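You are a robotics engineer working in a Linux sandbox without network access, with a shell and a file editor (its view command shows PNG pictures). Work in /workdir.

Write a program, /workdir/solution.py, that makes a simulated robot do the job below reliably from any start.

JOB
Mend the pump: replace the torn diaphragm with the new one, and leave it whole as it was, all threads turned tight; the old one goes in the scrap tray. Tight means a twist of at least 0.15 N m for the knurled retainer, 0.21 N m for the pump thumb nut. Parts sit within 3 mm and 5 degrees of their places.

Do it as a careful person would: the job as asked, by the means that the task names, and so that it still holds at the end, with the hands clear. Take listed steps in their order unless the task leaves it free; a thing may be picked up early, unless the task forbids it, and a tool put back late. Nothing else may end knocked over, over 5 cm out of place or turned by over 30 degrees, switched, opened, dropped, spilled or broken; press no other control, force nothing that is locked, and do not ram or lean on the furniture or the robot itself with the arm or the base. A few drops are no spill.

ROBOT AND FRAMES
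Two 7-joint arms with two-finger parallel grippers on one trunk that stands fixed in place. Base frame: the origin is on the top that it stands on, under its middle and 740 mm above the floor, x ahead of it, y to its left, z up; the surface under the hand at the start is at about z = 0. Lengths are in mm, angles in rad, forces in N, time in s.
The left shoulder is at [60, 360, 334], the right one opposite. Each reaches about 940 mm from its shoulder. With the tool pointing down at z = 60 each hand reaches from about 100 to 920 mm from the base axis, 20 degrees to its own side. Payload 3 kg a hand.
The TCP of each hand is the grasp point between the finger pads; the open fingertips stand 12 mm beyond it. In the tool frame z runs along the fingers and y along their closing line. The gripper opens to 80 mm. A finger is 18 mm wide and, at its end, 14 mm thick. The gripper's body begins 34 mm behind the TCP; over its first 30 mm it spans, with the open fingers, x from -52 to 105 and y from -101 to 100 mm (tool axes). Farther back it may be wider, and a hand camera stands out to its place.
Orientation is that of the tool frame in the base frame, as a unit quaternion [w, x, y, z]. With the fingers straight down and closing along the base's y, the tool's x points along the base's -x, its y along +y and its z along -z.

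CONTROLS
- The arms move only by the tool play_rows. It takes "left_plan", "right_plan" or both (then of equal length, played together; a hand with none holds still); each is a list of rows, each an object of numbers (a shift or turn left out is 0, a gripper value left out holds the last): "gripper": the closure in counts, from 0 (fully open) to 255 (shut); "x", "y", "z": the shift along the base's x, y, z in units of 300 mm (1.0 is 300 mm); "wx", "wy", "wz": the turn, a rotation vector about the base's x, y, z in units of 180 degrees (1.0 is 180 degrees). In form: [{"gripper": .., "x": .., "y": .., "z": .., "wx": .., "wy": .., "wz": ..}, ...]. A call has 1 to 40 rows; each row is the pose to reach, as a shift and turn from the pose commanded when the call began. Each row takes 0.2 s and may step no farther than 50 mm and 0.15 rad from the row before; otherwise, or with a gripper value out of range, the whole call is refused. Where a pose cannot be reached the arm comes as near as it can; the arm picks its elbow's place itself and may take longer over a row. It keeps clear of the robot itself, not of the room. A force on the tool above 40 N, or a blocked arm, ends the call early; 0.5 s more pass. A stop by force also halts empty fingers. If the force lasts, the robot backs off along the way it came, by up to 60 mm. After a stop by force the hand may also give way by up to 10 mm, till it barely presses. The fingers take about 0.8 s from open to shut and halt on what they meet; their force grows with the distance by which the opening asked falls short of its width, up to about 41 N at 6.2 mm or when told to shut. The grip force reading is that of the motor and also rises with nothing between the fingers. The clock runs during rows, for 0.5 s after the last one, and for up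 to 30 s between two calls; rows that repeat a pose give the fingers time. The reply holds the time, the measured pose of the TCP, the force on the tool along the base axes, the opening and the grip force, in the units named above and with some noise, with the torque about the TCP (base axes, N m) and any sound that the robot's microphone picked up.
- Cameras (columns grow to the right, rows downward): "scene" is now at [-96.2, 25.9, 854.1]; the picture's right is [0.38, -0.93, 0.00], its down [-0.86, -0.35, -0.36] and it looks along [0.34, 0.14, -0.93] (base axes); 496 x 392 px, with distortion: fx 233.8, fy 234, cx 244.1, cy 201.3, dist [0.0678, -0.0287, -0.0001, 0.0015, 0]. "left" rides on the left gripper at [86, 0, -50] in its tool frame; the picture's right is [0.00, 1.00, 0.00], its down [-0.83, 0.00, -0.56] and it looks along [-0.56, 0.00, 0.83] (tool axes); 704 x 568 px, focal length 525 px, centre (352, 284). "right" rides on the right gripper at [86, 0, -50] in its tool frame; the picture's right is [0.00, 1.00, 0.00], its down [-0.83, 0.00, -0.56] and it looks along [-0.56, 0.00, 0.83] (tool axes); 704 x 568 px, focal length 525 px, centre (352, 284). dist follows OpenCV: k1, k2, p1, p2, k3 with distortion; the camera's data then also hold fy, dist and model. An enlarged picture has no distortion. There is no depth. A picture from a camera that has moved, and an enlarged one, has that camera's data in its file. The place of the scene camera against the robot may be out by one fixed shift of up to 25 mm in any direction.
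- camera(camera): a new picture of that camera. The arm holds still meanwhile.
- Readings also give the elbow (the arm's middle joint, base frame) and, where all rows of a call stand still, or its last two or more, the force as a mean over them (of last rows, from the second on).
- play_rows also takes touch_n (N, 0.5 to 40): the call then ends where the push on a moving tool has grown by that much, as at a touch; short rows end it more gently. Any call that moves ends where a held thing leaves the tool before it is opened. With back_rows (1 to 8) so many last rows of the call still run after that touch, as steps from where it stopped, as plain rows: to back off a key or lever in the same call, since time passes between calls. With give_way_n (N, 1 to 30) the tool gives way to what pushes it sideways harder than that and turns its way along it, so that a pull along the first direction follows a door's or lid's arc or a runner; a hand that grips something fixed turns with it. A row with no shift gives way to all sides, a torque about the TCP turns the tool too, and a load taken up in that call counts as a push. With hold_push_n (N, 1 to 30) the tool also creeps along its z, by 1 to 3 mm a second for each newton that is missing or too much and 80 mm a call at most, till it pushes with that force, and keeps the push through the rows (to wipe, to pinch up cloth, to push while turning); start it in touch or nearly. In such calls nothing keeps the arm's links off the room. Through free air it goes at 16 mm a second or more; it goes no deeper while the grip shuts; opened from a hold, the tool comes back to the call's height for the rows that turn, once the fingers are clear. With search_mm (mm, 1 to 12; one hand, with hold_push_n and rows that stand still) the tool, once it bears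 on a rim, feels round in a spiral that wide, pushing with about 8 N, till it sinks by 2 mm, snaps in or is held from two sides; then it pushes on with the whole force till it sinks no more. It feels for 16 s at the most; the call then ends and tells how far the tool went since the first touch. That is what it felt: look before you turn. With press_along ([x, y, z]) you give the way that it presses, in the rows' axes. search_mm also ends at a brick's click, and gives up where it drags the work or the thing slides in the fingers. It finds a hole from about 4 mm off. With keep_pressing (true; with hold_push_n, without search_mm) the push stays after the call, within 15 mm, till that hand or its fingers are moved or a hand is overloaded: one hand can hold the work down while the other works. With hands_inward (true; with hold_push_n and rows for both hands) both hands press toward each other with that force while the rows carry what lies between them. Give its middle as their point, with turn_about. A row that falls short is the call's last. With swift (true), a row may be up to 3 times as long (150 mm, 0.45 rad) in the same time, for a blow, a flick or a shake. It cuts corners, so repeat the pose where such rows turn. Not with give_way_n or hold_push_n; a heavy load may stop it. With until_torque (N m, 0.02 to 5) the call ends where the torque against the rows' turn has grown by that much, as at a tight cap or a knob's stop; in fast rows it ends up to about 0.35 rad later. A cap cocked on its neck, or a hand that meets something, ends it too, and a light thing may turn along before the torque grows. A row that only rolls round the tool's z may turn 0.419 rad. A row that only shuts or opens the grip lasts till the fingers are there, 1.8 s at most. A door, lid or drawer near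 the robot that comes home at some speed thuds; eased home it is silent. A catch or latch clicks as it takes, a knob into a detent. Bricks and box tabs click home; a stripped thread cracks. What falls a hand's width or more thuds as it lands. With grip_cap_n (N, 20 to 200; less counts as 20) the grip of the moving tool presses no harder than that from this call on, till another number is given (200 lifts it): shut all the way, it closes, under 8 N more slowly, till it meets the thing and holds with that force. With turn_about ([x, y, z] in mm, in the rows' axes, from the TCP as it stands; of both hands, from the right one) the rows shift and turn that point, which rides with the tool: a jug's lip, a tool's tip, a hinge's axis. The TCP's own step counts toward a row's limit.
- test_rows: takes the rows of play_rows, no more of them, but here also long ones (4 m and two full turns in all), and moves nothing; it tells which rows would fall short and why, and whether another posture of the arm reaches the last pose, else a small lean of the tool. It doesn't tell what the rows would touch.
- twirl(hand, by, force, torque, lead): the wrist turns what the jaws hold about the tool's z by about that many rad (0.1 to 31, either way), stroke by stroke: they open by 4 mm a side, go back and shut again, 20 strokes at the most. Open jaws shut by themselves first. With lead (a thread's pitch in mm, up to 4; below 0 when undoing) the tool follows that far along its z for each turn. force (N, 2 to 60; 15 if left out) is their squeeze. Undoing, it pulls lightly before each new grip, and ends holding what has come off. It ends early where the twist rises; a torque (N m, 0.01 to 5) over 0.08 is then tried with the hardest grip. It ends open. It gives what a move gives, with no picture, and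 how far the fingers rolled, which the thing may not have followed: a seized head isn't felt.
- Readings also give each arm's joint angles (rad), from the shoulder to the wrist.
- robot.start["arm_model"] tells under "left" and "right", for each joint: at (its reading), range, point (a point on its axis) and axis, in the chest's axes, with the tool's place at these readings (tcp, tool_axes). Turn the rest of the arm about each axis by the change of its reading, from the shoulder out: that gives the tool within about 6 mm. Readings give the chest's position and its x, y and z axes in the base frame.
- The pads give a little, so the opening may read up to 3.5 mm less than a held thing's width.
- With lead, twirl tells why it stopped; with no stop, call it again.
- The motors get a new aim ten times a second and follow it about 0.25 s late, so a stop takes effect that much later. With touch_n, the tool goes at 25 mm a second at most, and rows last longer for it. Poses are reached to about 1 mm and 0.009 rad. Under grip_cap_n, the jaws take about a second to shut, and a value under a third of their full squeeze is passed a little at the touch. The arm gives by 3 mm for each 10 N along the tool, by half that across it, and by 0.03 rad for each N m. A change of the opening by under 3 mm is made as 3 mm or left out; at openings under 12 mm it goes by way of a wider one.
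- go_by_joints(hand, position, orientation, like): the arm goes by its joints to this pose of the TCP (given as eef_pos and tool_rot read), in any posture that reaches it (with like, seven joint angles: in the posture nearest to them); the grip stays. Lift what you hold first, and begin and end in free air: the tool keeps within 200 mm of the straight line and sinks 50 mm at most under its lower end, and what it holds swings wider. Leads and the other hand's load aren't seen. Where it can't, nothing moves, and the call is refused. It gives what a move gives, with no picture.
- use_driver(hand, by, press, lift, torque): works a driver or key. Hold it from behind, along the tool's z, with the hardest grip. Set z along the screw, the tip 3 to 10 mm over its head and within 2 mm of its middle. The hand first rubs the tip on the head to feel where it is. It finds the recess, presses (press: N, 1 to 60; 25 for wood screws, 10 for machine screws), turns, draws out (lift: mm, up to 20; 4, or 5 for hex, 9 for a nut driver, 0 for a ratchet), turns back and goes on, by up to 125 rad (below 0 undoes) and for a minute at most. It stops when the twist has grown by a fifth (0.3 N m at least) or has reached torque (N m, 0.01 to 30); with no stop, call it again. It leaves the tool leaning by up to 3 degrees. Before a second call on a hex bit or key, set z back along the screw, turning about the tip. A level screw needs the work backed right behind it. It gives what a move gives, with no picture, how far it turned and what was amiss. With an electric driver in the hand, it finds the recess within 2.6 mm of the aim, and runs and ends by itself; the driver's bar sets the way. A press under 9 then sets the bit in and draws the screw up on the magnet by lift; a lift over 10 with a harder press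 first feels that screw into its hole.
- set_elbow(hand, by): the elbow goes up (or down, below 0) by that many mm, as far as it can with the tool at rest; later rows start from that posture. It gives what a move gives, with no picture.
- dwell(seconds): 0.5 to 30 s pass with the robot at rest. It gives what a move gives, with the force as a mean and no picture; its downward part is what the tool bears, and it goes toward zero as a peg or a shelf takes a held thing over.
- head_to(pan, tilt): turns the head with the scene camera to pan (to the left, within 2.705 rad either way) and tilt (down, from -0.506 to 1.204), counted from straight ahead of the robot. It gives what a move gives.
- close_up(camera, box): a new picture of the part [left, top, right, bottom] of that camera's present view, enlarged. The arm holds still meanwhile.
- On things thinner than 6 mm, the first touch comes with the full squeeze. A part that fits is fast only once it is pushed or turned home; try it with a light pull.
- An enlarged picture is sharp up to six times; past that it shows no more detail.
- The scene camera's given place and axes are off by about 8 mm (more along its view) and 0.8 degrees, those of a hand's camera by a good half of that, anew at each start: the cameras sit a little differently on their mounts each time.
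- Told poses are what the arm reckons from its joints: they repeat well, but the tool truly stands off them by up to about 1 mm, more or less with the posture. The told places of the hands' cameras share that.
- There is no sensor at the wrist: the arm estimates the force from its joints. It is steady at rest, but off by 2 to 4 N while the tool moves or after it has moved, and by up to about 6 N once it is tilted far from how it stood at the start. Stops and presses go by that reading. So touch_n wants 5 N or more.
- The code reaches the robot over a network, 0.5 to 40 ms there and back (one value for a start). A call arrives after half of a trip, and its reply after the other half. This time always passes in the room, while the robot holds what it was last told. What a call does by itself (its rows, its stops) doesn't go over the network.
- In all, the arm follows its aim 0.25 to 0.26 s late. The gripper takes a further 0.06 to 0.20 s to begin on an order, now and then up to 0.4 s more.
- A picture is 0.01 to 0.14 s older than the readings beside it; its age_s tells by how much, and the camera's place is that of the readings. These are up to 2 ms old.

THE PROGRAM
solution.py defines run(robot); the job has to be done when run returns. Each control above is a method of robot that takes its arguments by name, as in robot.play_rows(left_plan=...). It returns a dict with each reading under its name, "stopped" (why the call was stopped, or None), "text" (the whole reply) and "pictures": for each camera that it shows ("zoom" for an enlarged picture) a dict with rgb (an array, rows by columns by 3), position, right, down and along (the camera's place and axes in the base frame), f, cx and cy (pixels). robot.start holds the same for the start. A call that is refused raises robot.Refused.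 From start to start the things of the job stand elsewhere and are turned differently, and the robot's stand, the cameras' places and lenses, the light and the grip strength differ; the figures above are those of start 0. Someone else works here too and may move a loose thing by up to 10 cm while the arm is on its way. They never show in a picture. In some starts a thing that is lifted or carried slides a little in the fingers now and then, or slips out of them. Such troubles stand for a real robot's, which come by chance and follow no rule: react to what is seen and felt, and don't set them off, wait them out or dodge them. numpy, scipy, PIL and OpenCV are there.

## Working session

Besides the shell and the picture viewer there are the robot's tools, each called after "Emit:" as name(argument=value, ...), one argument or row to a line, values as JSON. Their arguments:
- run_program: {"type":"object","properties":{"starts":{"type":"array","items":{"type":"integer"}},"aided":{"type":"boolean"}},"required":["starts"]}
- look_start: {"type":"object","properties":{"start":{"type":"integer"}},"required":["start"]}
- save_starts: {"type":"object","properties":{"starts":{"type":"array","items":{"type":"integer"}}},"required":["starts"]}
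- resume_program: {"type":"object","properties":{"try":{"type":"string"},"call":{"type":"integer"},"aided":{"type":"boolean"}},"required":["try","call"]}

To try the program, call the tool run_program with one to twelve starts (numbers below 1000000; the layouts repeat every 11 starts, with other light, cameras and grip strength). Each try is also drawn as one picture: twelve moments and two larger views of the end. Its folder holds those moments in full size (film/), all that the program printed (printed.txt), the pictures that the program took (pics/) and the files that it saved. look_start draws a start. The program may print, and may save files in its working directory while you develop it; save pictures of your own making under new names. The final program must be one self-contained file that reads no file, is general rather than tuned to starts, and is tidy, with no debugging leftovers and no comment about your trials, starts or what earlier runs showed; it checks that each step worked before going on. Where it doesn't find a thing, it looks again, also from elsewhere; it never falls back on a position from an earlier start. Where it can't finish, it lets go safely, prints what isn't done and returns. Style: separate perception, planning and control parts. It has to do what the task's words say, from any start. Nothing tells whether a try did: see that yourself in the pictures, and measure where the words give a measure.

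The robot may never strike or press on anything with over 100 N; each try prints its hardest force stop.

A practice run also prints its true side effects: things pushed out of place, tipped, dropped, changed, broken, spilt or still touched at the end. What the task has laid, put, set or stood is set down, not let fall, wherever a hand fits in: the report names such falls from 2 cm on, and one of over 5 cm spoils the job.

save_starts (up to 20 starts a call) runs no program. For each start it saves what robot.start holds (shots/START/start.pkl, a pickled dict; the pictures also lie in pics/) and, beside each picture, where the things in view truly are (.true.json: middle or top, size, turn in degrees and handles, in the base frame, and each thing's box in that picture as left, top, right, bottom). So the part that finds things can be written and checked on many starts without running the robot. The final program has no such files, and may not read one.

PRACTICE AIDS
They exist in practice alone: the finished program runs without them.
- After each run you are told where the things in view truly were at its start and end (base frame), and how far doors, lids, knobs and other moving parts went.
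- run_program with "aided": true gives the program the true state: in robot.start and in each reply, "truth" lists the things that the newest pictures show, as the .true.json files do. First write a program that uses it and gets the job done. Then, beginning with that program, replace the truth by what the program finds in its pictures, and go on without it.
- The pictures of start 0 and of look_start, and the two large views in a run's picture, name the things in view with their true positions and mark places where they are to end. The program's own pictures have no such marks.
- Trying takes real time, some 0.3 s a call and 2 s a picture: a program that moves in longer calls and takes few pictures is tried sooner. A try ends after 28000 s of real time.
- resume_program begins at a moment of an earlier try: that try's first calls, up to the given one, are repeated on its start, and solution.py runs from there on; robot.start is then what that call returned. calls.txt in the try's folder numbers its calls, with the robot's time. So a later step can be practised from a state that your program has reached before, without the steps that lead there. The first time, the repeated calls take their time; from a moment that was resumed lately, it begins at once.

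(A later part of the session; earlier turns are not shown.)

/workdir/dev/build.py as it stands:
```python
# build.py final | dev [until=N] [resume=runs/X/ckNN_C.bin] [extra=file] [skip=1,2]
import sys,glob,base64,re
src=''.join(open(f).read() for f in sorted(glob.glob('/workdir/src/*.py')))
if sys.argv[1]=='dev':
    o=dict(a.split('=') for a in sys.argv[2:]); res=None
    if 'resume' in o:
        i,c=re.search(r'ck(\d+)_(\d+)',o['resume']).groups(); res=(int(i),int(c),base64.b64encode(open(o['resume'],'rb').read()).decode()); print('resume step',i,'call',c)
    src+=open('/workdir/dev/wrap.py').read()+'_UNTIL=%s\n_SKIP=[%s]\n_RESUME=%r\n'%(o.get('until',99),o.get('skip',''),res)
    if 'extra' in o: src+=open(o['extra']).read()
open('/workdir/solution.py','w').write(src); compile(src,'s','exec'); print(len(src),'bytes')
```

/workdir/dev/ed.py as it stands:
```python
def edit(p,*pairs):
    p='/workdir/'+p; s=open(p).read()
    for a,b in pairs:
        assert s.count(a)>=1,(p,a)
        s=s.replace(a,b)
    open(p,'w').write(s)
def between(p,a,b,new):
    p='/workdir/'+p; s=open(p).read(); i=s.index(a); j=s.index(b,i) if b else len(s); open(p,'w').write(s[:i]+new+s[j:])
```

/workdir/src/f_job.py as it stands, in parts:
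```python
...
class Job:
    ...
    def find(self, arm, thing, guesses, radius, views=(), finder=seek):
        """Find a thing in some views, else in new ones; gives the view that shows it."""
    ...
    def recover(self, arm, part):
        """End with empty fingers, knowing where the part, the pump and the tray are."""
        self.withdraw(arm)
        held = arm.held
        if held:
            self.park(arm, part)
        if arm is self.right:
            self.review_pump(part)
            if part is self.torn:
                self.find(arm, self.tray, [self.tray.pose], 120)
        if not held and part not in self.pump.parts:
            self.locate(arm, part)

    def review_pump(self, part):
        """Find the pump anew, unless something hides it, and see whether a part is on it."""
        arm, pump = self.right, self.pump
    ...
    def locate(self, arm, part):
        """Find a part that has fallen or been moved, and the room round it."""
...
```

```bash
cd /workdir; cat src/c_percept.py
```

```text
# --------------------------------------------------------------------------------------------
# Perception
#
# Things are found by fitting their edges to a picture of a hand camera.  A hand's frame has its
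# origin at the TCP, z from the fingertips toward the wrist and x toward the camera.
# --------------------------------------------------------------------------------------------

def chroma(rgb):
    logs = np.log(rgb + 4)
    return logs[..., :2] - logs[..., 1:]


class Eye:
    """A hand camera.  `mount` is how it sits against its told place, good to `error` mm."""

    def __init__(self):
        self.mount, self.error = np.eye(4), 5.0
        self.table = None

    def learn_table(self, views):
        """Take the commonest warm colour in the pictures for that of the table."""
        colours = np.vstack([chroma(view.rgb[::4, ::4]).reshape(-1, 2) for view in views])
        colours = colours[(colours > (0.05, 0.1)).all(1)]
        self.table = np.median(colours, 0)
        for _ in range(3):
            self.table = np.median(colours[(np.abs(colours - self.table) < (0.06, 0.1)).all(1)], 0)

    def has(self, colour, rgb):
        relative = chroma(rgb) - self.table
        return ((relative > colour[0]) & (relative < colour[1])).all(-1)


class View:
    """One picture of a hand camera, with the hand's pose and opening at that time."""

    def __init__(self, picture, eye, hand, opening):
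        self.eye, self.hand = eye, hand
        self.rgb = cv2.GaussianBlur(np.asarray(picture["rgb"], np.float32), (0, 0), 0.9)
        self.focal = picture["f"]
        self.centre = np.array([picture["cx"], picture["cy"]]) - 0.5
        axes = np.c_[picture["right"], picture["down"], picture["along"]]
        self.told = frame(picture["position"], Rotation.from_matrix(axes).as_rotvec())
        self.open = np.zeros(self.rgb.shape[:2], np.uint8)
        self.open[3:-3, 3:-3] = 1
        slack = eye.error
        finger = lifted(box(-9 - slack, 9 + slack, -1 - slack, 15 + slack), 0) + (0, opening / 2, 0)
        finger = np.vstack([finger + (0, 0, -9.5 - slack), finger + (0, 0, 25)])
        for side in (1, -1):
            self.paint(self.open, carry(hand, finger * (1, side, 1)), 0)

    @property
    def camera(self):
        return self.told @ self.eye.mount

    def paint(self, image, points, value, grown=0):
        """Fill the outline of a convex body's corners in an image."""
        hull = cv2.convexHull(self.project(points).round().astype(np.int32))
        cv2.fillConvexPoly(image, hull, value)
        cv2.polylines(image, [hull], True, value, 2 * grown + 1)

    def cover(self, shape, pose):
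        """Leave out what a shape hides."""
        for solid in shape.solids:
            self.paint(self.open, carry(pose, solid.corners()), 0, grown=6)

    def project(self, points):
        local = carry(inverse(self.camera), points)
        return self.centre + self.focal * local[..., :2] / np.maximum(local[..., 2:], 1.0)

    @staticmethod
    def sample(image, pixels):
        grid = np.atleast_2d(pixels[..., 0]), np.atleast_2d(pixels[..., 1])
        values = cv2.remap(image, *(g.astype(np.float32) for g in grid), cv2.INTER_LINEAR)
        return values.reshape(pixels.shape[:-1] + image.shape[2:])

    def shows(self, pixels):
        return self.sample(self.open, pixels) > 0

    def pixels_per_mm(self, point):
        return self.focal / distance(point, self.camera[:3, 3])

    def visible(self, shape, pose, points):
        """Which of a shape's points this picture can show."""
        eye = carry(inverse(pose), self.camera[:3, 3])
        return shape.shown(points, eye) & self.shows(self.project(carry(pose, points)))

    def coloured(self, colour, points):
        """The share of some points that have a colour."""
        return self.eye.has(colour, self.sample(self.rgb, self.project(points))).mean() if len(points) else 0


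@dataclass
class Match:
    """Edge points of a shape, each with the line in a picture on which it was found."""
    view: View
    points: np.ndarray
    normals: np.ndarray
    offsets: np.ndarray
    expected: int

    def errors(self, pose):
        return (self.view.project(carry(pose, self.points)) * self.normals).sum(1) - self.offsets


@dataclass
class Sighting:
    """Where a shape was seen; `support` is the share of its edges that the pictures bear out."""
    pose: np.ndarray
    support: float
    matches: list


def match_edges(view, shape, pose, reach):
    """Look across each edge of the shape, up to `reach` pixels, for an edge in the picture."""
    seen = view.visible(shape, pose, shape.points)
    points, tangents = shape.points[seen], shape.tangents[seen]
    if len(points) < 12:
        return Match(view, np.zeros((0, 3)), np.zeros((0, 2)), np.zeros(0), 1)
    pixels = view.project(carry(pose, points))
    along = view.project(carry(pose, points + 0.1 * tangents)) - pixels
    along /= np.linalg.norm(along, axis=1)[:, None] + 1e-9
    normals = np.c_[along[:, 1], -along[:, 0]]
    steps = np.arange(-np.ceil(reach) - 1.5, np.ceil(reach) + 1.6, 0.5)
    line = pixels[:, None] + steps[None, :, None] * normals[:, None]
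    profile = np.mean([view.sample(view.rgb, line + k * along[:, None])
                       for k in (-2, -1, 0, 1, 2)], 0)
    profile /= profile.mean(1, keepdims=True) + 16
    slope = np.linalg.norm(profile[:, 2:] - profile[:, :-2], axis=2)
    before, here, after, steps = slope[:, :-2], slope[:, 1:-1], slope[:, 2:], steps[2:-2]
    peak = (here >= before) & (here > after) & (here > 0.035)
    worth = peak * np.sqrt(here) * np.exp(-(steps / reach) ** 2)
    rows, best = np.arange(len(points)), worth.argmax(1)
    before, here, after = before[rows, best], here[rows, best], after[rows, best]
    shift = steps[best] + 0.25 * (after - before) / np.maximum(2 * here - before - after, 1e-6)
    found = peak[rows, best] & view.shows(pixels + shift[:, None] * normals)
    offsets = (pixels * normals).sum(1) + shift
    return Match(view, points[found], normals[found], offsets[found], len(points))


def adjust(errors, values, spread, tolerance):
    """Robust least squares for values that are about zero within `spread`; 0 holds one fixed."""
    spread = np.array(spread, float)
    basis = np.diag(spread)[spread > 0]
    x = values[spread > 0] / spread[spread > 0]
    for _ in range(3):
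        now = errors(x @ basis)
        jacobian = np.array([errors((x + 1e-3 * e) @ basis) - now for e in np.eye(len(x))]).T / 1e-3
        weights = 0.1 / (1 + (now / tolerance) ** 2) ** 2
        x = x - np.linalg.solve(jacobian.T @ (weights[:, None] * jacobian) + np.eye(len(x)),
                                jacobian.T @ (weights * now) + x)
    return x @ basis


def fit(views, shape, guess, spread, slack):
    """Move a shape that lies within `slack` mm of its pictures onto them.

    `spread` tells how far it may shift along, and turn about, its own axes.
    """
    scale = np.mean([view.pixels_per_mm(carry(guess, (0, 0, shape.top))) for view in views])
    tolerance = max(1.0, 0.25 * scale)

    def errors(x):
        return np.concatenate([match.errors(guess @ frame(x[:3], x[3:])) for match in matches])

    change, pose = np.zeros(6), guess
    for reach in np.geomspace(max(2 * tolerance, slack * scale), 1.5 * tolerance, 5):
        matches = [match_edges(view, shape, pose, reach) for view in views]
        if len(errors(change)) < 12:
            return Sighting(guess, 0.0, matches)
        change = adjust(errors, change, spread, reach / 2)
        pose = guess @ frame(change[:3], change[3:])
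    near = np.abs(errors(change)) < tolerance
    return Sighting(pose, near.sum() / sum(match.expected for match in matches), matches)


def best_of(sightings):
    return max(filter(None, sightings), key=lambda sighting: sighting.support, default=None)


def credible(view, thing, sighting):
    face = thing.shape.face[view.visible(thing.shape, sighting.pose, thing.shape.face)]
    if sighting.support >= 0.45 and view.coloured(thing.colour, carry(sighting.pose, face)) >= 0.6:
        return sighting
    return None


def confirm(view, thing, guess, slack=2.5):
    """The thing if it stands level at about this pose, else None."""
    spread = (4, 4, 0.7 * view.eye.error, 0, 0, 0.06 if thing.period else 0)
    return credible(view, thing, fit([view], thing.shape, guess, spread, slack))


def plan_fields(view, thing, centre, half, cell):
    """Edge strength in eight directions, and the thing's colour, on a level square of cells."""
    ticks = np.arange(-half, half + 1) * cell
    x, y = np.meshgrid(centre[0] + ticks, centre[1] + ticks)
    pixels = view.project(np.dstack([x, y, np.full_like(x, centre[2])]))
    blur = max(0.3, 0.4 * cell * view.pixels_per_mm(centre))
    plan = view.sample(cv2.GaussianBlur(view.rgb, (0, 0), blur), pixels)
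    shown = cv2.erode(view.shows(pixels).astype(np.uint8), np.ones((3, 3)))
    dx, dy = (cv2.Sobel(np.log(plan + 16), cv2.CV_32F, *d, scale=0.125) for d in ((1, 0), (0, 1)))
    cos2, sin2 = (dx * dx - dy * dy).sum(2), 2 * (dx * dy).sum(2)
    strength = shown * np.hypot(cos2, sin2) / (np.hypot(cos2, sin2) + 0.06 ** 2)
    angle = np.arctan2(sin2, cos2) / 2
    edges = [cv2.GaussianBlur(strength * np.cos(angle - k * np.pi / 8) ** 8, (0, 0), 0.8)
             for k in range(8)]
    return np.array(edges + [shown * view.eye.has(thing.colour, plan)], np.float32)


def template(view, shape, pose, centre, whole):
    """Edge points, their directions (0 to 7) and inner points, as they fall on a level plane.

    Only the face, not the `whole` shape, keeps its look when it is slid far.
    """
    def flat(points):
        rays = carry(pose, points) - eye
        return (eye + rays * (centre[2] - eye[2]) / rays[:, 2:] - centre)[:, :2]

    eye = view.camera[:3, 3]
    chosen = (shape.shown(shape.points, carry(inverse(pose), eye)) if whole
              else shape.points[:, 2] == shape.top)
    chosen = np.flatnonzero(chosen)[::max(1, chosen.sum() // (140 if whole else 70))]
    spots = flat(shape.points[chosen])
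    along = flat(shape.points[chosen] + shape.tangents[chosen]) - spots
    directions = np.round(np.arctan2(along[:, 0], -along[:, 1]) * 8 / np.pi).astype(int) % 8
    return spots, directions, flat(shape.core if whole else shape.face)


def scan(views, thing, poses, centre, radius, rises=(0,), whole=True, allowed=None):
    """Slide a thing over the pictures from each of some poses that lie about a centre.

    Gives the best place for each pose as a sighting, the likeliest first.
    """
    cell = 2.0 if thing.period and not whole else 1.25
    templates = [[template(view, thing.shape, pose, centre, whole) for view in views] for pose in poses]
    span = int(radius / cell)
    margin = int(max(np.abs(spots).max() for each in templates for spots, _, _ in each) / cell) + 6
    fields = [np.stack([plan_fields(view, thing, centre + (0, 0, rise), span + margin, cell)
                        for rise in rises], 1) for view in views]
    ticks = np.arange(-span, span + 1) * cell
    shifts = np.stack(np.meshgrid(rises, ticks, ticks, indexing="ij")[::-1], -1)
    weights = allowed(centre + shifts[0]) if allowed else 1.0

    def mean_over(field, layers, spots):
        corners = np.round(spots / cell).astype(int) + margin
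        return sum(field[layer, :, j:j + len(ticks), i:i + len(ticks)]
                   for layer, (i, j) in zip(layers, corners)) / len(spots)

    found = []
    for pose, each in zip(poses, templates):
        score = weights * sum(mean_over(field, directions, spots) * (0.2 + mean_over(field, repeat(8), inner))
                              for field, (spots, directions, inner) in zip(fields, each))
        best = np.unravel_index(score.argmax(), score.shape)
        found.append(Sighting(shifted(pose, shifts[best]), score[best] / len(views), []))
    return sorted(found, key=lambda sighting: -sighting.support)


def seek_near(view, thing, guess, radius=12.0):
    """The thing if it stands level within `radius` of this pose and is turned alike."""
    poses = [turned(guess, turn) for turn in (np.linspace(-0.07, 0.07, 5) if thing.period else [0])]
    centre = carry(guess, (0, 0, thing.shape.top))
    rises = (0, 4, -4) if view.eye.error > 2 else (0,)
    starts = [start.pose for rise in rises
              for start in scan([view], thing, poses, centre, radius, [rise])[:6 // len(rises)]]
    sighting = best_of(confirm(view, thing, start) for start in [guess] + starts)
    if sighting:
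        ray = carry(sighting.pose, (0, 0, thing.shape.top)) - view.camera[:3, 3]
        sighting.pose = shifted(sighting.pose, ray * (guess[2, 3] - sighting.pose[2, 3]) / ray[2])
    return sighting


def hints(view, thing, guess, radius, allowed=None):
    """Level poses within `radius` of a guess at which the picture looks like the thing's face."""
    period = min(thing.period, np.pi)
    poses = [turned(guess, turn) for turn in (np.arange(-period / 2, period / 2, 0.07) if period else [0])]
    return scan([view], thing, poses, carry(guess, (0, 0, thing.shape.top)), radius, [0], False, allowed)


def seek(view, thing, guess, radius):
    """The thing if it stands level within `radius` of the guess."""
    flips = (0, np.pi) if thing.period > np.pi else (0,)
    return best_of(seek_near(view, thing, turned(hint.pose, flip))
                   for hint in hints(view, thing, guess, radius)[:2] for flip in flips)


def attitudes(part):
    """The ways in which a part may be turned after a fall."""
    if part.period:
        tips = ((0, 0, 0), (0.5, 0, 0), (-0.5, 0, 0), (0, 0.3, 0), (0, -0.3, 0))
        yaws = yaw_of(part.pose) + np.arange(-part.period / 2, part.period / 2, 0.08)
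        return [level((0, 0), 0, yaw) @ frame(rotation=tip) for yaw, tip in product(yaws, tips)]
    return [leaning(level((0, 0), 0, yaw), tilt)
            for tilt in np.pi / 10 * np.arange(6 if part.reversible else 11)
            for yaw in np.linspace(0, 2 * np.pi, 1 + int(19 * np.sin(tilt)), endpoint=False)]


def squared(part, pose):
    """A fitted pose without a needless tilt; a round part has its y axis level."""
    tilt = tilt_of(pose)
    if np.sin(tilt) < (0.05 if part.period else 0.1):
        yaw, tilt = yaw_of(pose if part.period else part.pose), np.pi * round(tilt / np.pi)
    elif part.period:
        return pose
    else:
        yaw = bearing(pose[:2, 2])
    return leaning(frame(pose[:3, 3], (0, 0, yaw)), tilt)


def heights_over(things, place, within):
    """The heights over a place that come within some distance of the table or of a thing."""
    column = np.array([(place[0], place[1], z) for z in range(4, 175, 6)], float)
    return column[np.min([column[:, 2] - 5] + [thing.gaps(column) for thing in things], 0) < within, 2]


def seek_fallen(views, part, place, things):
    """A part if it lies near a place in any attitude, borne by the table or by known things."""
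    def plausibility(sighting):
        edges, core = (carry(sighting.pose, points) for points in (shape.points, shape.core))
        gap = min([edges[:, 2].min()] + [thing.gaps(edges).min() for thing in things])
        buried = max([(thing.gaps(core) < -1).mean() for thing in things])
        tint = np.mean([view.coloured(part.colour, core) for view in views])
        return sighting.support * min(1.0, 0.4 + tint) - 0.02 * min(abs(gap), 6) - buried

    shape, centre = part.shape, np.array([place[0], place[1], 4.0])
    rises = heights_over(things, place, 42) - centre[2]
    poses = [frame(centre) @ attitude @ frame((0, 0, -shape.top / 2)) for attitude in attitudes(part)]
    spread = (3, 3, 3, 0.15, 0.15, 0.08 if part.period else 0)
    sightings = [fit(views, shape, start.pose, spread, 3.0)
                 for start in scan(views, part, poses, centre, 45, rises)[:24]]
    best = max(sightings, key=plausibility)
    return Sighting(squared(part, best.pose), plausibility(best), best.matches)


def on_pump(view, pump, part, seated):
    """Whether a part is on its pins and, if that is asked, down on its seat."""
    seat = pump.seat_of(part)
    rises = (0, 3, 6, 9) if part.thread and not seated else (0,)
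    sighting = best_of(seek_near(view, part, raised(seat, rise)) for rise in rises)
    return bool(sighting) and distance(place_of(sighting.pose), place_of(seat)) < (1.8 if seated else 5)


def in_hand(view, plate, hold):
    """The pose of a held plate in the hand's frame, or None if it is not about as expected."""
    spread = (1.5, 0.7, 3, 0.01, 0.05, 0.01)
    sighting = best_of(credible(view, plate, fit([view], plate.shape, view.hand @ raised(hold, -slide),
                                                 spread, 2.0)) for slide in (0, 3, 6, 9))
    return inverse(view.hand) @ sighting.pose if sighting else None


def calibrate(sightings, thing, height):
    """Find how a camera sits from several views of a thing that stands level at a known height.

    Gives the thing's pose.
    """
    matches = [match for sighting in sightings for match in sighting.matches]
    views = [match.view for match in matches]
    eye, guess = views[0].eye, at_height(sightings[0].pose, height)
    spread = (20, 20, 0, 0, 0, 0.1 if thing.period else 0, 3, 3, 9, 0.006, 0.006, 0.006)
    values, pose = np.zeros(12), guess
    for tolerance in (300, 10, 1.5, 1.0, 0.8):
        if tolerance <= 1:
            matches = [match_edges(view, thing.shape, pose, 2.5) for view in views]

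        def errors(x):
            eye.mount = frame(x[6:9], x[9:])
            return np.concatenate([match.errors(guess @ frame(x[:3], x[3:6])) for match in matches])

        values = adjust(errors, values, spread, tolerance)
        pose, eye.mount = guess @ frame(values[:3], values[3:6]), frame(values[6:9], values[9:])
    eye.error = 0.8 if len(views) > 1 else 3.0
    return pose


def first_sight(view, thing, guess, radius):
    """Find a thing with a camera that may sit far off along its view, and make up for that."""
    sightings = []
    for depth in (24, -24, 12, -12, 0):
        view.eye.mount = frame((0, 0, depth))
        sightings.append(seek(view, thing, guess, radius))
    sighting = best_of(sightings)
    if sighting:
        sighting.pose = calibrate([sighting], thing, guess[2, 3])
    return sighting


class Floor:
    """Where the table is bare, apart from known things.

    Whatever else stands on it, or is hidden, counts as `TALLEST` high.
    """
    TALLEST, WALLS = 280.0, np.array([740.0, 875.0])
    CELL, CORNER = 2.5, np.array([-100.0, -600.0])

    def __init__(self):
        self.map = np.full((560, 400), -250.0, np.float32)

    def note(self, views, known):
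        """Add what some views show; the known things are given as (shape, pose)."""
        cells = np.dstack(np.indices(self.map.shape)[::-1]) * self.CELL + self.CORNER
        ground = np.dstack([cells, np.zeros(self.map.shape)])
        bare = (self.map > 0).astype(np.uint8)
        for view in views:
            bare |= view.sample(self._bare(view, known), view.project(ground))
        bare = cv2.morphologyEx(bare, cv2.MORPH_OPEN, np.ones((5, 5)))
        inside, outside = (cv2.distanceTransform(m, cv2.DIST_L2, 5) for m in (bare, 1 - bare))
        self.map = self.CELL * np.clip(inside - outside, -100, 100)

    @staticmethod
    def _bare(view, known):
        bare = view.eye.has(TABLE, cv2.GaussianBlur(view.rgb, (0, 0), 1.5)).astype(np.uint8)
        for shape, pose in known:
            for solid in shape.solids:
                view.paint(bare, carry(pose, solid.corners()), 1, grown=12)
        return cv2.morphologyEx(bare, cv2.MORPH_CLOSE, np.ones((7, 7))) & view.open

    def gaps(self, points):
        """How far each point is from the walls and from everything unknown."""
        beside = View.sample(self.map, (points[..., :2] - self.CORNER) / self.CELL)
        return np.minimum(np.maximum(beside, points[..., 2] - self.TALLEST),
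                          (self.WALLS - points[..., :2]).min(-1))
```

```bash
cd /workdir; tail -c 600 runs/029_start60/printed.txt; tail -5 runs/029_start60/calls.txt; ls runs/029_start60/ runs/029_start60/film; grep PRINT runs/029_start60/log.txt | head -20; nproc; free -g
```

```text
605 1160.0 s play_rows
606 1161.8 s set_elbow
607 1161.8 s test_rows
608 1166.2 s play_rows
609 1167.5 s set_elbow
runs/029_start60/:
calls.txt
ck01_41.bin
ck02_76.bin
ck03_110.bin
film
film.png
log.txt
pics
printed.txt
solution.py

runs/029_start60/film:
00_0s.png
01_49s.png
02_91s.png
03_119s.png
04_184s.png
05_266s.png
06_371s.png
07_525s.png
08_732s.png
09_861s.png
10_1014s.png
11_1168s.png
  290.7 PRINT Trouble: the pump head slipped out of the fingers.
  347.8 PRINT Trouble: the fingers met something on their way down.
  397.8 PRINT Trouble: the fingers met something on their way down.
  459.2 PRINT Trouble: the fingers met something on their way down.
  513.6 PRINT Trouble: the fingers met something on their way down.
  566.1 PRINT Trouble: the fingers met something on their way down.
  631.1 PRINT Trouble: the fingers met something on their way down.
  680.5 PRINT Trouble: the fingers met something on their way down.
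  749.7 PRINT Trouble: the fingers met something on their way down.
  806.1 PRINT Trouble: the fingers met something on their way down.
  858.9 PRINT Trouble: the fingers met something on their way down.
  913.8 PRINT Trouble: the fingers met something on their way down.
  969.7 PRINT Trouble: the fingers met something on their way down.
 1030.1 PRINT Trouble: the fingers met something on their way down.
 1089.2 PRINT Trouble: the fingers met something on their way down.
 1156.3 PRINT Trouble: the fingers met something on their way down.
 1156.3 PRINT Giving up at 3 take off the pump head that went wrong too often
2
               total        used        free      shared  buff/cache   available
Mem:               3           0           3           0           0           3
Swap:              0           0           0
```

```bash
cd /workdir; python3 - <<'E'
exec(open('dev/ed.py').read())
edit('src/f_job.py',("""        if arm is self.right:
            self.review_pump(part)
            if part is self.torn:
                self.find(arm, self.tray, [self.tray.pose], 120)
        if not held and part not in self.pump.parts:
            self.locate(arm, part)
""","""        if arm is self.right:
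            self.review_pump(part)
        astray = not held and part not in self.pump.parts
        if arm is self.right and (astray or part is self.torn):
            with suppress(Lost):
                self.find(arm, self.tray, [self.tray.pose], 120)
        if astray:
            self.locate(arm, part)
"""))
E
python3 dev/build.py dev && python3 dev/mock.py 5 | tail -2
```

```text
95822 bytes
put the pump back in its place                t 1115 calls 452 cpu 0.2 [293. 170. 400.]
1119.9000000000904 59
```

Emit:
run_program(
  starts=[64,65,66,67,68,69,70,71,72,73,74,75],
)

```text
start 64: the program ran to its end; ended at 1230 s after 598 calls; force stops 0; side effects: none; picture: runs/031_start64/film.png
truly, at the start (base frame, mm): pump body middle [187.0, 120.0, 71.0], turned -120.0 degrees; new diaphragm middle [221.0, 490.0, 22.0], turned -97.0 degrees; chamber plate middle [210.0, 159.0, 90.0], turned -120.0 degrees; valve plate middle [210.0, 159.0, 102.0], turned -120.0 degrees; head gasket middle [210.0, 159.0, 109.0], turned -120.0 degrees; pump head middle [201.0, 164.0, 121.0], turned -120.0 degrees; pump thumb nut middle [232.0, 197.0, 139.0], turned -120.0 degrees; pump thumb nut middle [188.0, 120.0, 139.0], turned -120.0 degrees; pump scrap top [151.0, -109.0, 4.0], turned -106.0 degrees; pump leaflet middle [498.0, 192.0, 133.0], turned -87.0 degrees
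truly, at the end (base frame, mm): pump body middle [187.0, 119.0, 71.0], turned -119.0 degrees; new diaphragm middle [210.0, 158.0, 80.0], turned 50.0 degrees; chamber plate middle [210.0, 158.0, 90.0], turned -120.0 degrees; valve plate middle [210.0, 158.0, 102.0], turned -120.0 degrees; head gasket middle [210.0, 158.0, 109.0], turned -120.0 degrees; pump head middle [201.0, 163.0, 121.0], turned -120.0 degrees; pump thumb nut middle [231.0, 197.0, 139.0], turned -178.0 degrees; pump thumb nut middle [188.0, 120.0, 139.0], turned -40.0 degrees; torn diaphragm middle [155.0, -100.0, 6.0], turned -145.0 degrees; pump scrap top [151.0, -109.0, 4.0], turned -106.0 degrees; teal t-shirt middle [353.0, -387.0, 36.0], its own corners (two of the hem, then the upper outer ends) [[357.0, -466.0, 5.0], [349.0, -394.0, 5.0], [451.0, -338.0, 5.0], [276.0, -442.0, 5.0]], the middle of its top edge [376.0, -303.0, 9.0], 20% lying open; soft goods tote middle [362.0, -390.0, 45.0], turned -90.0 degrees; green hose plug middle [460.0, 692.0, 15.0], turned -179.0 degrees; spares board middle [191.0, 534.0, 14.0], turned -97.0 degrees; sensor hose board middle [362.0, 766.0, 4.0], turned -90.0 degrees; green hose plug middle [498.0, 692.0, 15.0], turned 0.0 degrees

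start 65: the program ran to its end; ended at 1279 s after 599 calls; force stops 0; side effects: none; picture: runs/031_start65/film.png
truly, at the start (base frame, mm): pump body middle [207.0, 282.0, 71.0], turned -95.0 degrees; new diaphragm middle [159.0, 479.0, 22.0], turned -108.0 degrees; chamber plate middle [211.0, 327.0, 90.0], turned -95.0 degrees; valve plate middle [211.0, 327.0, 102.0], turned -95.0 degrees; head gasket middle [211.0, 327.0, 109.0], turned -95.0 degrees; pump head middle [201.0, 328.0, 121.0], turned -95.0 degrees; pump thumb nut middle [215.0, 371.0, 139.0], turned -95.0 degrees; pump thumb nut middle [207.0, 283.0, 139.0], turned -95.0 degrees; pump scrap top [153.0, -134.0, 4.0], turned -98.0 degrees; pump leaflet middle [457.0, 220.0, 133.0], turned -93.0 degrees; green hose plug middle [460.0, 692.0, 15.0], turned -179.0 degrees; blue hose plug middle [426.0, 692.0, 15.0], turned -179.0 degrees; green hose plug middle [498.0, 692.0, 15.0], turned 0.0 degrees; blue hose plug middle [388.0, 692.0, 15.0], turned -177.0 degrees
truly, at the end (base frame, mm): pump body middle [207.0, 282.0, 71.0], turned -95.0 degrees; new diaphragm middle [211.0, 327.0, 80.0], turned 144.0 degrees; chamber plate middle [211.0, 327.0, 90.0], turned -95.0 degrees; valve plate middle [210.0, 327.0, 102.0], turned -95.0 degrees; head gasket middle [210.0, 327.0, 109.0], turned -95.0 degrees; pump head middle [201.0, 327.0, 121.0], turned -95.0 degrees; pump thumb nut middle [214.0, 370.0, 139.0], turned -106.0 degrees; pump thumb nut middle [207.0, 283.0, 139.0], turned -55.0 degrees; teal t-shirt middle [353.0, -387.0, 36.0], its own corners (two of the hem, then the upper outer ends) [[357.0, -466.0, 5.0], [349.0, -394.0, 5.0], [451.0, -338.0,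 5.0], [276.0, -442.0, 5.0]], the middle of its top edge [376.0, -303.0, 9.0], 20% lying open; soft goods tote middle [362.0, -390.0, 45.0], turned -90.0 degrees; red hose plug middle [354.0, 692.0, 15.0], turned -180.0 degrees; blue hose plug middle [388.0, 692.0, 15.0], turned -177.0 degrees; blue hose plug middle [426.0, 692.0, 15.0], turned -179.0 degrees; green hose plug middle [460.0, 692.0, 15.0], turned -179.0 degrees; sensor hose board middle [362.0, 766.0, 4.0], turned -90.0 degrees; red hose middle [335.0, 784.0, 11.0]

start 66: the program ran to its end; ended at 1325 s after 625 calls; force stops 0; side effects: none; picture: runs/031_start66/film.png
truly, at the start (base frame, mm): pump body middle [163.0, 174.0, 71.0], turned -131.0 degrees; new diaphragm middle [223.0, 505.0, 22.0], turned -86.0 degrees; chamber plate middle [192.0, 208.0, 90.0], turned -131.0 degrees; valve plate middle [192.0, 208.0, 102.0], turned -131.0 degrees; head gasket middle [192.0, 208.0, 109.0], turned -131.0 degrees; pump head middle [185.0, 214.0, 121.0], turned -131.0 degrees; pump thumb nut middle [221.0, 241.0, 139.0], turned -131.0 degrees; pump thumb nut middle [163.0, 175.0, 139.0], turned -131.0 degrees; pump scrap top [162.0, -61.0, 4.0], turned -120.0 degrees; pump leaflet middle [444.0, 209.0, 133.0], turned -76.0 degrees
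truly, at the end (base frame, mm): pump body middle [162.0, 175.0, 71.0], turned -131.0 degrees; new diaphragm middle [193.0, 209.0, 80.0], turned -178.0 degrees; pump thumb nut middle [221.0, 243.0, 139.0], turned 146.0 degrees; pump thumb nut middle [163.0, 176.0, 139.0], turned -140.0 degrees; torn diaphragm middle [165.0, -48.0, 6.0], turned 171.0 degrees; pump scrap top [162.0, -61.0, 4.0], turned -120.0 degrees; teal t-shirt middle [353.0, -337.0, 36.0], its own corners (two of the hem, then the upper outer ends) [[357.0, -417.0, 5.0], [349.0, -344.0, 5.0], [451.0, -288.0, 5.0], [276.0, -392.0, 5.0]], the middle of its top edge [376.0, -253.0, 9.0], 20% lying open; soft goods tote middle [362.0, -340.0, 45.0], turned -90.0 degrees; sensor hose board middle [362.0, 815.0, 4.0], turned -90.0 degrees

start 67: the program ran to its end; ended at 2104 s after 1518 calls; force stops 0; side effects: none; picture: runs/031_start67/film.png
truly, at the start (base frame, mm): pump body middle [144.0, 142.0, 71.0], turned -76.0 degrees; chamber plate middle [133.0, 185.0, 90.0], turned -76.0 degrees; head gasket middle [133.0, 185.0, 109.0], turned -76.0 degrees; pump head middle [123.0, 183.0, 121.0], turned -76.0 degrees; pump thumb nut middle [123.0, 228.0, 139.0], turned -76.0 degrees; pump thumb nut middle [144.0, 143.0, 139.0], turned -76.0 degrees; pump scrap top [182.0, -117.0, 4.0], turned -102.0 degrees; pump leaflet middle [478.0, 218.0, 133.0], turned -80.0 degrees
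truly, at the end (base frame, mm): pump body middle [242.0, 63.0, 71.0], turned -56.0 degrees; new diaphragm middle [217.0, 101.0, 80.0], turned 67.0 degrees; chamber plate middle [217.0, 101.0, 90.0], turned -56.0 degrees; valve plate middle [217.0, 101.0, 102.0], turned -56.0 degrees; head gasket middle [217.0, 101.0, 109.0], turned -56.0 degrees; pump head middle [208.0, 95.0, 121.0], turned -56.0 degrees; knurled retainer middle [217.0, 101.0, 88.0], turned 2.0 degrees; pump thumb nut middle [279.0, -155.0, 9.0], turned -91.0 degrees; pump thumb nut middle [311.0, -120.0, 9.0], turned -110.0 degrees; torn diaphragm middle [186.0, -106.0, 6.0], turned -150.0 degrees; pump scrap top [182.0, -117.0, 4.0], turned -102.0 degrees; red hose plug middle [316.0, 692.0, 15.0], turned 0.0 degrees; red hose plug middle [354.0, 692.0, 15.0], turned -180.0 degrees; yellow hose plug middle [282.0, 692.0, 15.0], turned -178.0 degrees; blue hose plug middle [388.0, 692.0, 15.0], turned -177.0 degrees; yellow hose plug middle [244.0, 692.0, 15.0], turned -179.0 degrees

start 68: the program ran to its end; ended at 1278 s after 598 calls; force stops 0; side effects: none; picture: runs/031_start68/film.png
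truly, at the start (base frame, mm): pump body middle [176.0, 100.0, 71.0], turned -60.0 degrees; new diaphragm middle [217.0, 489.0, 22.0], turned -105.0 degrees; chamber plate middle [154.0, 139.0, 90.0], turned -60.0 degrees; head gasket middle [154.0, 139.0, 109.0], turned -60.0 degrees; pump head middle [145.0, 134.0, 121.0], turned -60.0 degrees; pump thumb nut middle [132.0, 177.0, 139.0], turned -60.0 degrees; pump thumb nut middle [175.0, 101.0, 139.0], turned -60.0 degrees; pump scrap top [136.0, -129.0, 4.0], turned -119.0 degrees; pump leaflet middle [480.0, 223.0, 133.0], turned -79.0 degrees; green hose plug middle [460.0, 692.0, 15.0], turned -179.0 degrees; green hose plug middle [498.0, 692.0, 15.0], turned 0.0 degrees; blue hose plug middle [426.0, 692.0, 15.0], turned -179.0 degrees; blue hose plug middle [388.0, 692.0, 15.0], turned -177.0 degrees; red hose plug middle [354.0, 692.0, 15.0], turned -180.0 degrees
truly, at the end (base frame, mm): pump body middle [175.0, 99.0, 71.0], turned -62.0 degrees; new diaphragm middle [153.0, 138.0, 80.0], turned -128.0 degrees; chamber plate middle [154.0, 138.0, 90.0], turned -62.0 degrees; head gasket middle [154.0, 138.0, 109.0], turned -62.0 degrees; pump head middle [145.0, 133.0, 121.0], turned -62.0 degrees; pump thumb nut middle [133.0, 177.0, 139.0], turned -130.0 degrees; pump thumb nut middle [174.0, 99.0, 140.0], turned 11.0 degrees; torn diaphragm middle [139.0, -121.0, 6.0], turned -166.0 degrees; pump scrap top [136.0, -129.0, 4.0], turned -119.0 degrees; teal t-shirt middle [353.0, -387.0, 36.0], its own corners (two of the hem, then the upper outer ends) [[357.0, -466.0, 5.0], [349.0, -394.0, 5.0], [451.0, -338.0, 5.0], [276.0, -442.0, 5.0]], the middle of its top edge [376.0, -303.0, 9.0],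 20% lying open; soft goods tote middle [362.0, -390.0, 45.0], turned -90.0 degrees; red hose plug middle [316.0, 692.0, 15.0], turned 0.0 degrees; red hose plug middle [354.0, 692.0, 15.0], turned -180.0 degrees; blue hose plug middle [388.0, 692.0, 15.0], turned -177.0 degrees; spares board middle [193.0, 537.0, 14.0], turned -105.0 degrees; sensor hose board middle [362.0, 766.0, 4.0], turned -90.0 degrees

start 69: the program ran to its end; ended at 1292 s after 618 calls; force stops 0; side effects: none; picture: runs/031_start69/film.png
truly, at the start (base frame, mm): pump body middle [226.0, 144.0, 71.0], turned -47.0 degrees; new diaphragm middle [234.0, 503.0, 22.0], turned -76.0 degrees; chamber plate middle [195.0, 177.0, 90.0], turned -47.0 degrees; valve plate middle [195.0, 177.0, 102.0], turned -47.0 degrees; head gasket middle [195.0, 177.0, 109.0], turned -47.0 degrees; pump head middle [188.0, 170.0, 121.0], turned -47.0 degrees; pump thumb nut middle [165.0, 209.0, 139.0], turned -47.0 degrees; pump thumb nut middle [225.0, 145.0, 139.0], turned -47.0 degrees; pump leaflet middle [505.0, 194.0, 133.0], turned -94.0 degrees; blue hose plug middle [426.0, 692.0, 15.0], turned -179.0 degrees; green hose plug middle [460.0, 692.0, 15.0], turned -179.0 degrees; blue hose plug middle [388.0, 692.0, 15.0], turned -177.0 degrees; green hose plug middle [498.0, 692.0, 15.0], turned 0.0 degrees; red hose plug middle [354.0, 692.0, 15.0], turned -180.0 degrees; spares board middle [190.0, 534.0, 14.0], turned -76.0 degrees
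truly, at the end (base frame, mm): pump body middle [225.0, 144.0, 71.0], turned -47.0 degrees; new diaphragm middle [194.0, 176.0, 80.0], turned 96.0 degrees; chamber plate middle [195.0, 176.0, 90.0], turned -48.0 degrees; valve plate middle [195.0, 177.0, 102.0], turned -48.0 degrees; head gasket middle [195.0, 177.0, 109.0], turned -48.0 degrees; pump head middle [188.0, 170.0, 121.0], turned -48.0 degrees; pump thumb nut middle [165.0, 209.0, 139.0], turned -98.0 degrees; pump thumb nut middle [225.0, 144.0, 139.0], turned 21.0 degrees; teal t-shirt middle [353.0, -387.0, 36.0], its own corners (two of the hem, then the upper outer ends) [[357.0, -466.0, 5.0], [349.0, -394.0, 5.0], [451.0, -338.0, 5.0], [276.0, -442.0, 5.0]], the middle of its top edge [376.0, -303.0, 9.0], 20% lying open; soft goods tote middle [362.0, -390.0, 45.0], turned -90.0 degrees; blue hose plug middle [388.0, 692.0, 15.0], turned -177.0 degrees; blue hose plug middle [426.0, 692.0, 15.0], turned -179.0 degrees; green hose plug middle [460.0, 692.0, 15.0], turned -179.0 degrees; spares board middle [190.0, 534.0, 14.0], turned -76.0 degrees; sensor hose board middle [362.0, 766.0, 4.0], turned -90.0 degrees; green hose plug middle [498.0, 692.0, 15.0], turned 0.0 degrees

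start 70: the program ran to its end; ended at 1615 s after 857 calls; force stops 0; side effects: none; picture: runs/031_start70/film.png
truly, at the start (base frame, mm): pump body middle [112.0, 191.0, 71.0], turned -150.0 degrees; new diaphragm middle [182.0, 499.0, 22.0], turned -94.0 degrees; chamber plate middle [151.0, 214.0, 90.0], turned -150.0 degrees; valve plate middle [151.0, 214.0, 102.0], turned -150.0 degrees; head gasket middle [151.0, 214.0, 109.0], turned -150.0 degrees; pump head middle [146.0, 223.0, 121.0], turned -150.0 degrees; pump thumb nut middle [189.0, 236.0, 139.0], turned -150.0 degrees; pump thumb nut middle [113.0, 192.0, 139.0], turned -150.0 degrees; pump scrap top [184.0, -112.0, 4.0], turned -73.0 degrees; pump leaflet middle [488.0, 170.0, 133.0], turned -90.0 degrees
truly, at the end (base frame, mm): pump body middle [110.0, 192.0, 71.0], turned -150.0 degrees; new diaphragm middle [148.0, 215.0, 80.0], turned 102.0 degrees; chamber plate middle [149.0, 215.0, 90.0], turned -150.0 degrees; valve plate middle [148.0, 215.0, 102.0], turned -150.0 degrees; head gasket middle [149.0, 215.0, 109.0], turned -150.0 degrees; pump head middle [143.0, 223.0, 121.0], turned -150.0 degrees; pump thumb nut middle [187.0, 237.0, 139.0], turned 152.0 degrees; pump thumb nut middle [111.0, 192.0, 139.0], turned -63.0 degrees; torn diaphragm middle [163.0, -115.0, 6.0], turned -139.0 degrees; pump scrap top [159.0, -125.0, 4.0], turned -59.0 degrees; teal t-shirt middle [353.0, -387.0, 36.0], its own corners (two of the hem, then the upper outer ends) [[357.0, -466.0, 5.0], [349.0, -394.0, 5.0], [451.0, -338.0, 5.0], [276.0, -442.0, 5.0]], the middle of its top edge [376.0, -303.0, 9.0], 20% lying open; soft goods tote middle [362.0, -390.0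, 45.0], turned -90.0 degrees; red hose plug middle [316.0, 692.0, 15.0], turned 0.0 degrees; red hose plug middle [354.0, 692.0, 15.0], turned -180.0 degrees; yellow hose plug middle [282.0, 692.0, 15.0], turned -178.0 degrees; blue hose plug middle [388.0, 692.0, 15.0], turned -177.0 degrees

start 71: the program ran to its end; ended at 1279 s after 618 calls; force stops 0; side effects: none; picture: runs/031_start71/film.png
truly, at the start (base frame, mm): pump body middle [161.0, 175.0, 71.0], turned -106.0 degrees; new diaphragm middle [232.0, 508.0, 22.0], turned -86.0 degrees; chamber plate middle [173.0, 218.0, 90.0], turned -106.0 degrees; valve plate middle [173.0, 218.0, 102.0], turned -106.0 degrees; head gasket middle [173.0, 218.0, 109.0], turned -106.0 degrees; pump head middle [164.0, 221.0, 121.0], turned -106.0 degrees; pump thumb nut middle [186.0, 260.0, 139.0], turned -106.0 degrees; pump thumb nut middle [161.0, 176.0, 139.0], turned -106.0 degrees; pump scrap top [144.0, -67.0, 4.0], turned -100.0 degrees; pump leaflet middle [443.0, 269.0, 133.0], turned -84.0 degrees; blue hose plug middle [388.0, 742.0, 15.0], turned -177.0 degrees; red hose plug middle [354.0, 742.0, 15.0], turned -180.0 degrees; blue hose plug middle [426.0, 742.0, 15.0], turned -179.0 degrees; green hose plug middle [460.0, 742.0, 15.0], turned -179.0 degrees; spares board middle [194.0, 546.0, 14.0], turned -86.0 degrees; green hose plug middle [498.0, 742.0, 15.0], turned 0.0 degrees
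truly, at the end (base frame, mm): pump body middle [160.0, 175.0, 71.0], turned -106.0 degrees; new diaphragm middle [172.0, 218.0, 80.0], turned -152.0 degrees; chamber plate middle [172.0, 218.0, 90.0], turned -107.0 degrees; valve plate middle [173.0, 218.0, 102.0], turned -107.0 degrees; head gasket middle [173.0, 218.0, 109.0], turned -107.0 degrees; pump head middle [163.0, 221.0, 121.0], turned -107.0 degrees; pump thumb nut middle [185.0, 260.0, 139.0], turned -154.0 degrees; pump thumb nut middle [160.0, 176.0, 139.0], turned -38.0 degrees; torn diaphragm middle [142.0, -69.0, 6.0], turned 166.0 degrees; pump scrap top [139.0, -81.0, 4.0], turned -107.0 degrees; teal t-shirt middle [353.0, -337.0, 36.0], its own corners (two of the hem, then the upper outer ends) [[357.0, -416.0, 5.0], [349.0, -344.0, 5.0], [451.0, -288.0, 5.0], [276.0, -392.0, 5.0]], the middle of its top edge [376.0, -253.0, 9.0], 20% lying open; soft goods tote middle [362.0, -340.0, 45.0], turned -90.0 degrees; blue hose plug middle [388.0, 742.0, 15.0], turned -177.0 degrees; blue hose plug middle [426.0, 742.0, 15.0], turned -179.0 degrees; spares board middle [194.0, 546.0, 14.0], turned -86.0 degrees; green hose plug middle [460.0, 742.0, 15.0], turned -179.0 degrees

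start 72: the program ran to its end; ended at 1344 s after 647 calls; force stops 0; side effects: none; picture: runs/031_start72/film.png
truly, at the start (base frame, mm): pump body middle [206.0, 155.0, 71.0], turned -52.0 degrees; new diaphragm middle [210.0, 470.0, 22.0], turned -110.0 degrees; chamber plate middle [178.0, 190.0, 90.0], turned -52.0 degrees; head gasket middle [178.0, 190.0, 109.0], turned -52.0 degrees; pump head middle [170.0, 184.0, 121.0], turned -52.0 degrees; pump thumb nut middle [151.0, 224.0, 139.0], turned -52.0 degrees; pump thumb nut middle [205.0, 155.0, 139.0], turned -52.0 degrees; pump scrap top [140.0, -116.0, 4.0], turned -93.0 degrees; pump leaflet middle [485.0, 188.0, 133.0], turned -86.0 degrees
truly, at the end (base frame, mm): pump body middle [206.0, 156.0, 71.0], turned -51.0 degrees; new diaphragm middle [177.0, 192.0, 80.0], turned 64.0 degrees; chamber plate middle [177.0, 191.0, 90.0], turned -51.0 degrees; valve plate middle [178.0, 191.0, 102.0], turned -51.0 degrees; head gasket middle [177.0, 192.0, 109.0], turned -51.0 degrees; pump head middle [170.0, 184.0, 121.0], turned -51.0 degrees; pump thumb nut middle [149.0, 226.0, 139.0], turned -103.0 degrees; pump thumb nut middle [205.0, 157.0, 139.0], turned 24.0 degrees; torn diaphragm middle [138.0, -100.0, 6.0], turned 172.0 degrees; pump scrap top [139.0, -111.0, 4.0], turned -93.0 degrees; teal t-shirt middle [353.0, -387.0, 36.0], its own corners (two of the hem, then the upper outer ends) [[357.0, -466.0, 5.0], [349.0, -394.0, 5.0], [451.0, -338.0, 5.0], [276.0, -442.0, 5.0]], the middle of its top edge [376.0, -303.0, 9.0], 20% lying open; soft goods tote middle [362.0, -390.0, 45.0], turned -90.0 degrees; red hose plug middle [316.0, 692.0, 15.0], turned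 0.0 degrees; red hose plug middle [354.0, 692.0, 15.0], turned -180.0 degrees; blue hose plug middle [388.0, 692.0, 15.0], turned -177.0 degrees; blue hose plug middle [426.0, 692.0, 15.0], turned -179.0 degrees

start 73: the program ran to its end; ended at 1290 s after 619 calls; force stops 0; side effects: none; picture: runs/031_start73/film.png
truly, at the start (base frame, mm): pump body middle [147.0, 150.0, 71.0], turned -99.0 degrees; new diaphragm middle [195.0, 464.0, 22.0], turned -103.0 degrees; chamber plate middle [154.0, 195.0, 90.0], turned -99.0 degrees; head gasket middle [154.0, 195.0, 109.0], turned -99.0 degrees; pump head middle [144.0, 196.0, 121.0], turned -99.0 degrees; pump thumb nut middle [160.0, 238.0, 139.0], turned -99.0 degrees; pump thumb nut middle [147.0, 151.0, 139.0], turned -99.0 degrees; pump scrap top [155.0, -106.0, 4.0], turned -70.0 degrees; pump leaflet middle [505.0, 159.0, 133.0], turned -84.0 degrees; green hose plug middle [460.0, 692.0, 15.0], turned -179.0 degrees; blue hose plug middle [426.0, 692.0, 15.0], turned -179.0 degrees; green hose plug middle [498.0, 692.0, 15.0], turned 0.0 degrees; green hose middle [479.0, 784.0, 11.0]
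truly, at the end (base frame, mm): pump body middle [148.0, 149.0, 71.0], turned -99.0 degrees; new diaphragm middle [156.0, 193.0, 80.0], turned 22.0 degrees; chamber plate middle [156.0, 193.0, 90.0], turned -99.0 degrees; valve plate middle [156.0, 194.0, 102.0], turned -99.0 degrees; head gasket middle [156.0, 194.0, 109.0], turned -99.0 degrees; pump head middle [146.0, 195.0, 121.0], turned -99.0 degrees; pump thumb nut middle [162.0, 237.0, 139.0], turned -107.0 degrees; pump thumb nut middle [149.0, 150.0, 139.0], turned -32.0 degrees; torn diaphragm middle [161.0, -94.0, 6.0], turned -145.0 degrees; pump scrap top [155.0, -106.0, 4.0], turned -70.0 degrees; teal t-shirt middle [353.0, -387.0, 36.0], its own corners (two of the hem, then the upper outer ends) [[357.0, -466.0, 5.0], [349.0, -394.0, 5.0], [451.0, -338.0, 5.0], [276.0, -442.0, 5.0]], the middle of its top edge [376.0, -303.0, 9.0], 20% lying open; soft goods tote middle [362.0, -390.0, 45.0], turned -90.0 degrees; spares board middle [170.0, 509.0, 14.0], turned -103.0 degrees

start 74: the program ran to its end; ended at 1710 s after 875 calls; force stops 0; side effects: none; picture: runs/031_start74/film.png
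truly, at the start (base frame, mm): pump body middle [235.0, 79.0, 71.0], turned -83.0 degrees; new diaphragm middle [208.0, 511.0, 22.0], turned -66.0 degrees; chamber plate middle [229.0, 124.0, 90.0], turned -83.0 degrees; valve plate middle [229.0, 124.0, 102.0], turned -83.0 degrees; head gasket middle [229.0, 124.0, 109.0], turned -83.0 degrees; pump head middle [219.0, 122.0, 121.0], turned -83.0 degrees; pump thumb nut middle [224.0, 167.0, 139.0], turned -83.0 degrees; pump thumb nut middle [235.0, 80.0, 139.0], turned -83.0 degrees; pump scrap top [127.0, -140.0, 4.0], turned -90.0 degrees; pump leaflet middle [498.0, 214.0, 133.0], turned -78.0 degrees
truly, at the end (base frame, mm): pump body middle [235.0, 80.0, 71.0], turned -83.0 degrees; new diaphragm middle [229.0, 124.0, 80.0], turned -159.0 degrees; chamber plate middle [229.0, 125.0, 90.0], turned -83.0 degrees; valve plate middle [229.0, 124.0, 103.0], turned 97.0 degrees; head gasket middle [229.0, 124.0, 109.0], turned -83.0 degrees; pump head middle [219.0, 123.0, 121.0], turned -83.0 degrees; pump thumb nut middle [223.0, 168.0, 139.0], turned -159.0 degrees; pump thumb nut middle [235.0, 81.0, 140.0], turned 47.0 degrees; torn diaphragm middle [136.0, -128.0, 6.0], turned -168.0 degrees; pump scrap top [134.0, -135.0, 4.0], turned -94.0 degrees; teal t-shirt middle [353.0, -387.0, 36.0], its own corners (two of the hem, then the upper outer ends) [[357.0, -466.0, 5.0], [349.0, -394.0, 5.0], [451.0, -338.0, 5.0], [276.0, -442.0, 5.0]], the middle of its top edge [376.0, -303.0, 9.0], 20% lying open; soft goods tote middle [362.0, -390.0, 45.0], turned -90.0 degrees; blue hose plug middle [388.0, 692.0, 15.0], turned -177.0 degrees; blue hose plug middle [426.0, 692.0, 15.0], turned -179.0 degrees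; green hose plug middle [460.0, 692.0, 15.0], turned -179.0 degrees; sensor hose board middle [362.0, 766.0, 4.0], turned -90.0 degrees

start 75: the program ran to its end; ended at 1255 s after 603 calls; force stops 0; side effects: none; picture: runs/031_start75/film.png
truly, at the start (base frame, mm): pump body middle [188.0, 119.0, 71.0], turned -120.0 degrees; new diaphragm middle [221.0, 490.0, 22.0], turned -97.0 degrees; chamber plate middle [210.0, 159.0, 90.0], turned -120.0 degrees; valve plate middle [210.0, 159.0, 102.0], turned -120.0 degrees; head gasket middle [210.0, 159.0, 109.0], turned -120.0 degrees; pump head middle [201.0, 164.0, 121.0], turned -120.0 degrees; pump thumb nut middle [232.0, 197.0, 139.0], turned -120.0 degrees; pump thumb nut middle [188.0, 120.0, 139.0], turned -120.0 degrees; pump scrap top [151.0, -109.0, 4.0], turned -106.0 degrees; pump leaflet middle [498.0, 192.0, 133.0], turned -87.0 degrees; blue hose plug middle [388.0, 692.0, 15.0], turned -177.0 degrees; blue hose plug middle [426.0, 692.0, 15.0], turned -179.0 degrees; red hose plug middle [354.0, 692.0, 15.0], turned -180.0 degrees; green hose plug middle [460.0, 692.0, 15.0], turned -179.0 degrees; red hose plug middle [316.0, 692.0, 15.0], turned 0.0 degrees; green hose plug middle [498.0, 692.0, 15.0], turned 0.0 degrees
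truly, at the end (base frame, mm): pump body middle [187.0, 120.0, 71.0], turned -119.0 degrees; new diaphragm middle [209.0, 159.0, 80.0], turned 50.0 degrees; chamber plate middle [209.0, 159.0, 90.0], turned -120.0 degrees; valve plate middle [209.0, 159.0, 102.0], turned -120.0 degrees; head gasket middle [209.0, 159.0, 109.0], turned -120.0 degrees; pump head middle [200.0, 164.0, 121.0], turned -120.0 degrees; knurled retainer middle [209.0, 159.0, 88.0], turned -59.0 degrees; pump thumb nut middle [230.0, 197.0, 139.0], turned -150.0 degrees; pump thumb nut middle [187.0, 120.0, 139.0], turned -53.0 degrees; torn diaphragm middle [157.0, -98.0, 6.0], turned -146.0 degrees; pump scrap top [151.0, -109.0, 4.0], turned -106.0 degrees; teal t-shirt middle [353.0, -387.0, 36.0], its own corners (two of the hem, then the upper outer ends) [[357.0, -467.0, 5.0], [349.0, -394.0, 5.0], [451.0, -338.0, 5.0], [276.0, -442.0, 5.0]], the middle of its top edge [376.0, -303.0, 9.0], 20% lying open; soft goods tote middle [362.0, -390.0, 45.0], turned -90.0 degrees; red hose plug middle [316.0, 692.0, 15.0], turned 0.0 degrees; red hose plug middle [354.0, 692.0, 15.0], turned -180.0 degrees; yellow hose plug middle [282.0, 692.0, 15.0], turned -178.0 degrees
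```

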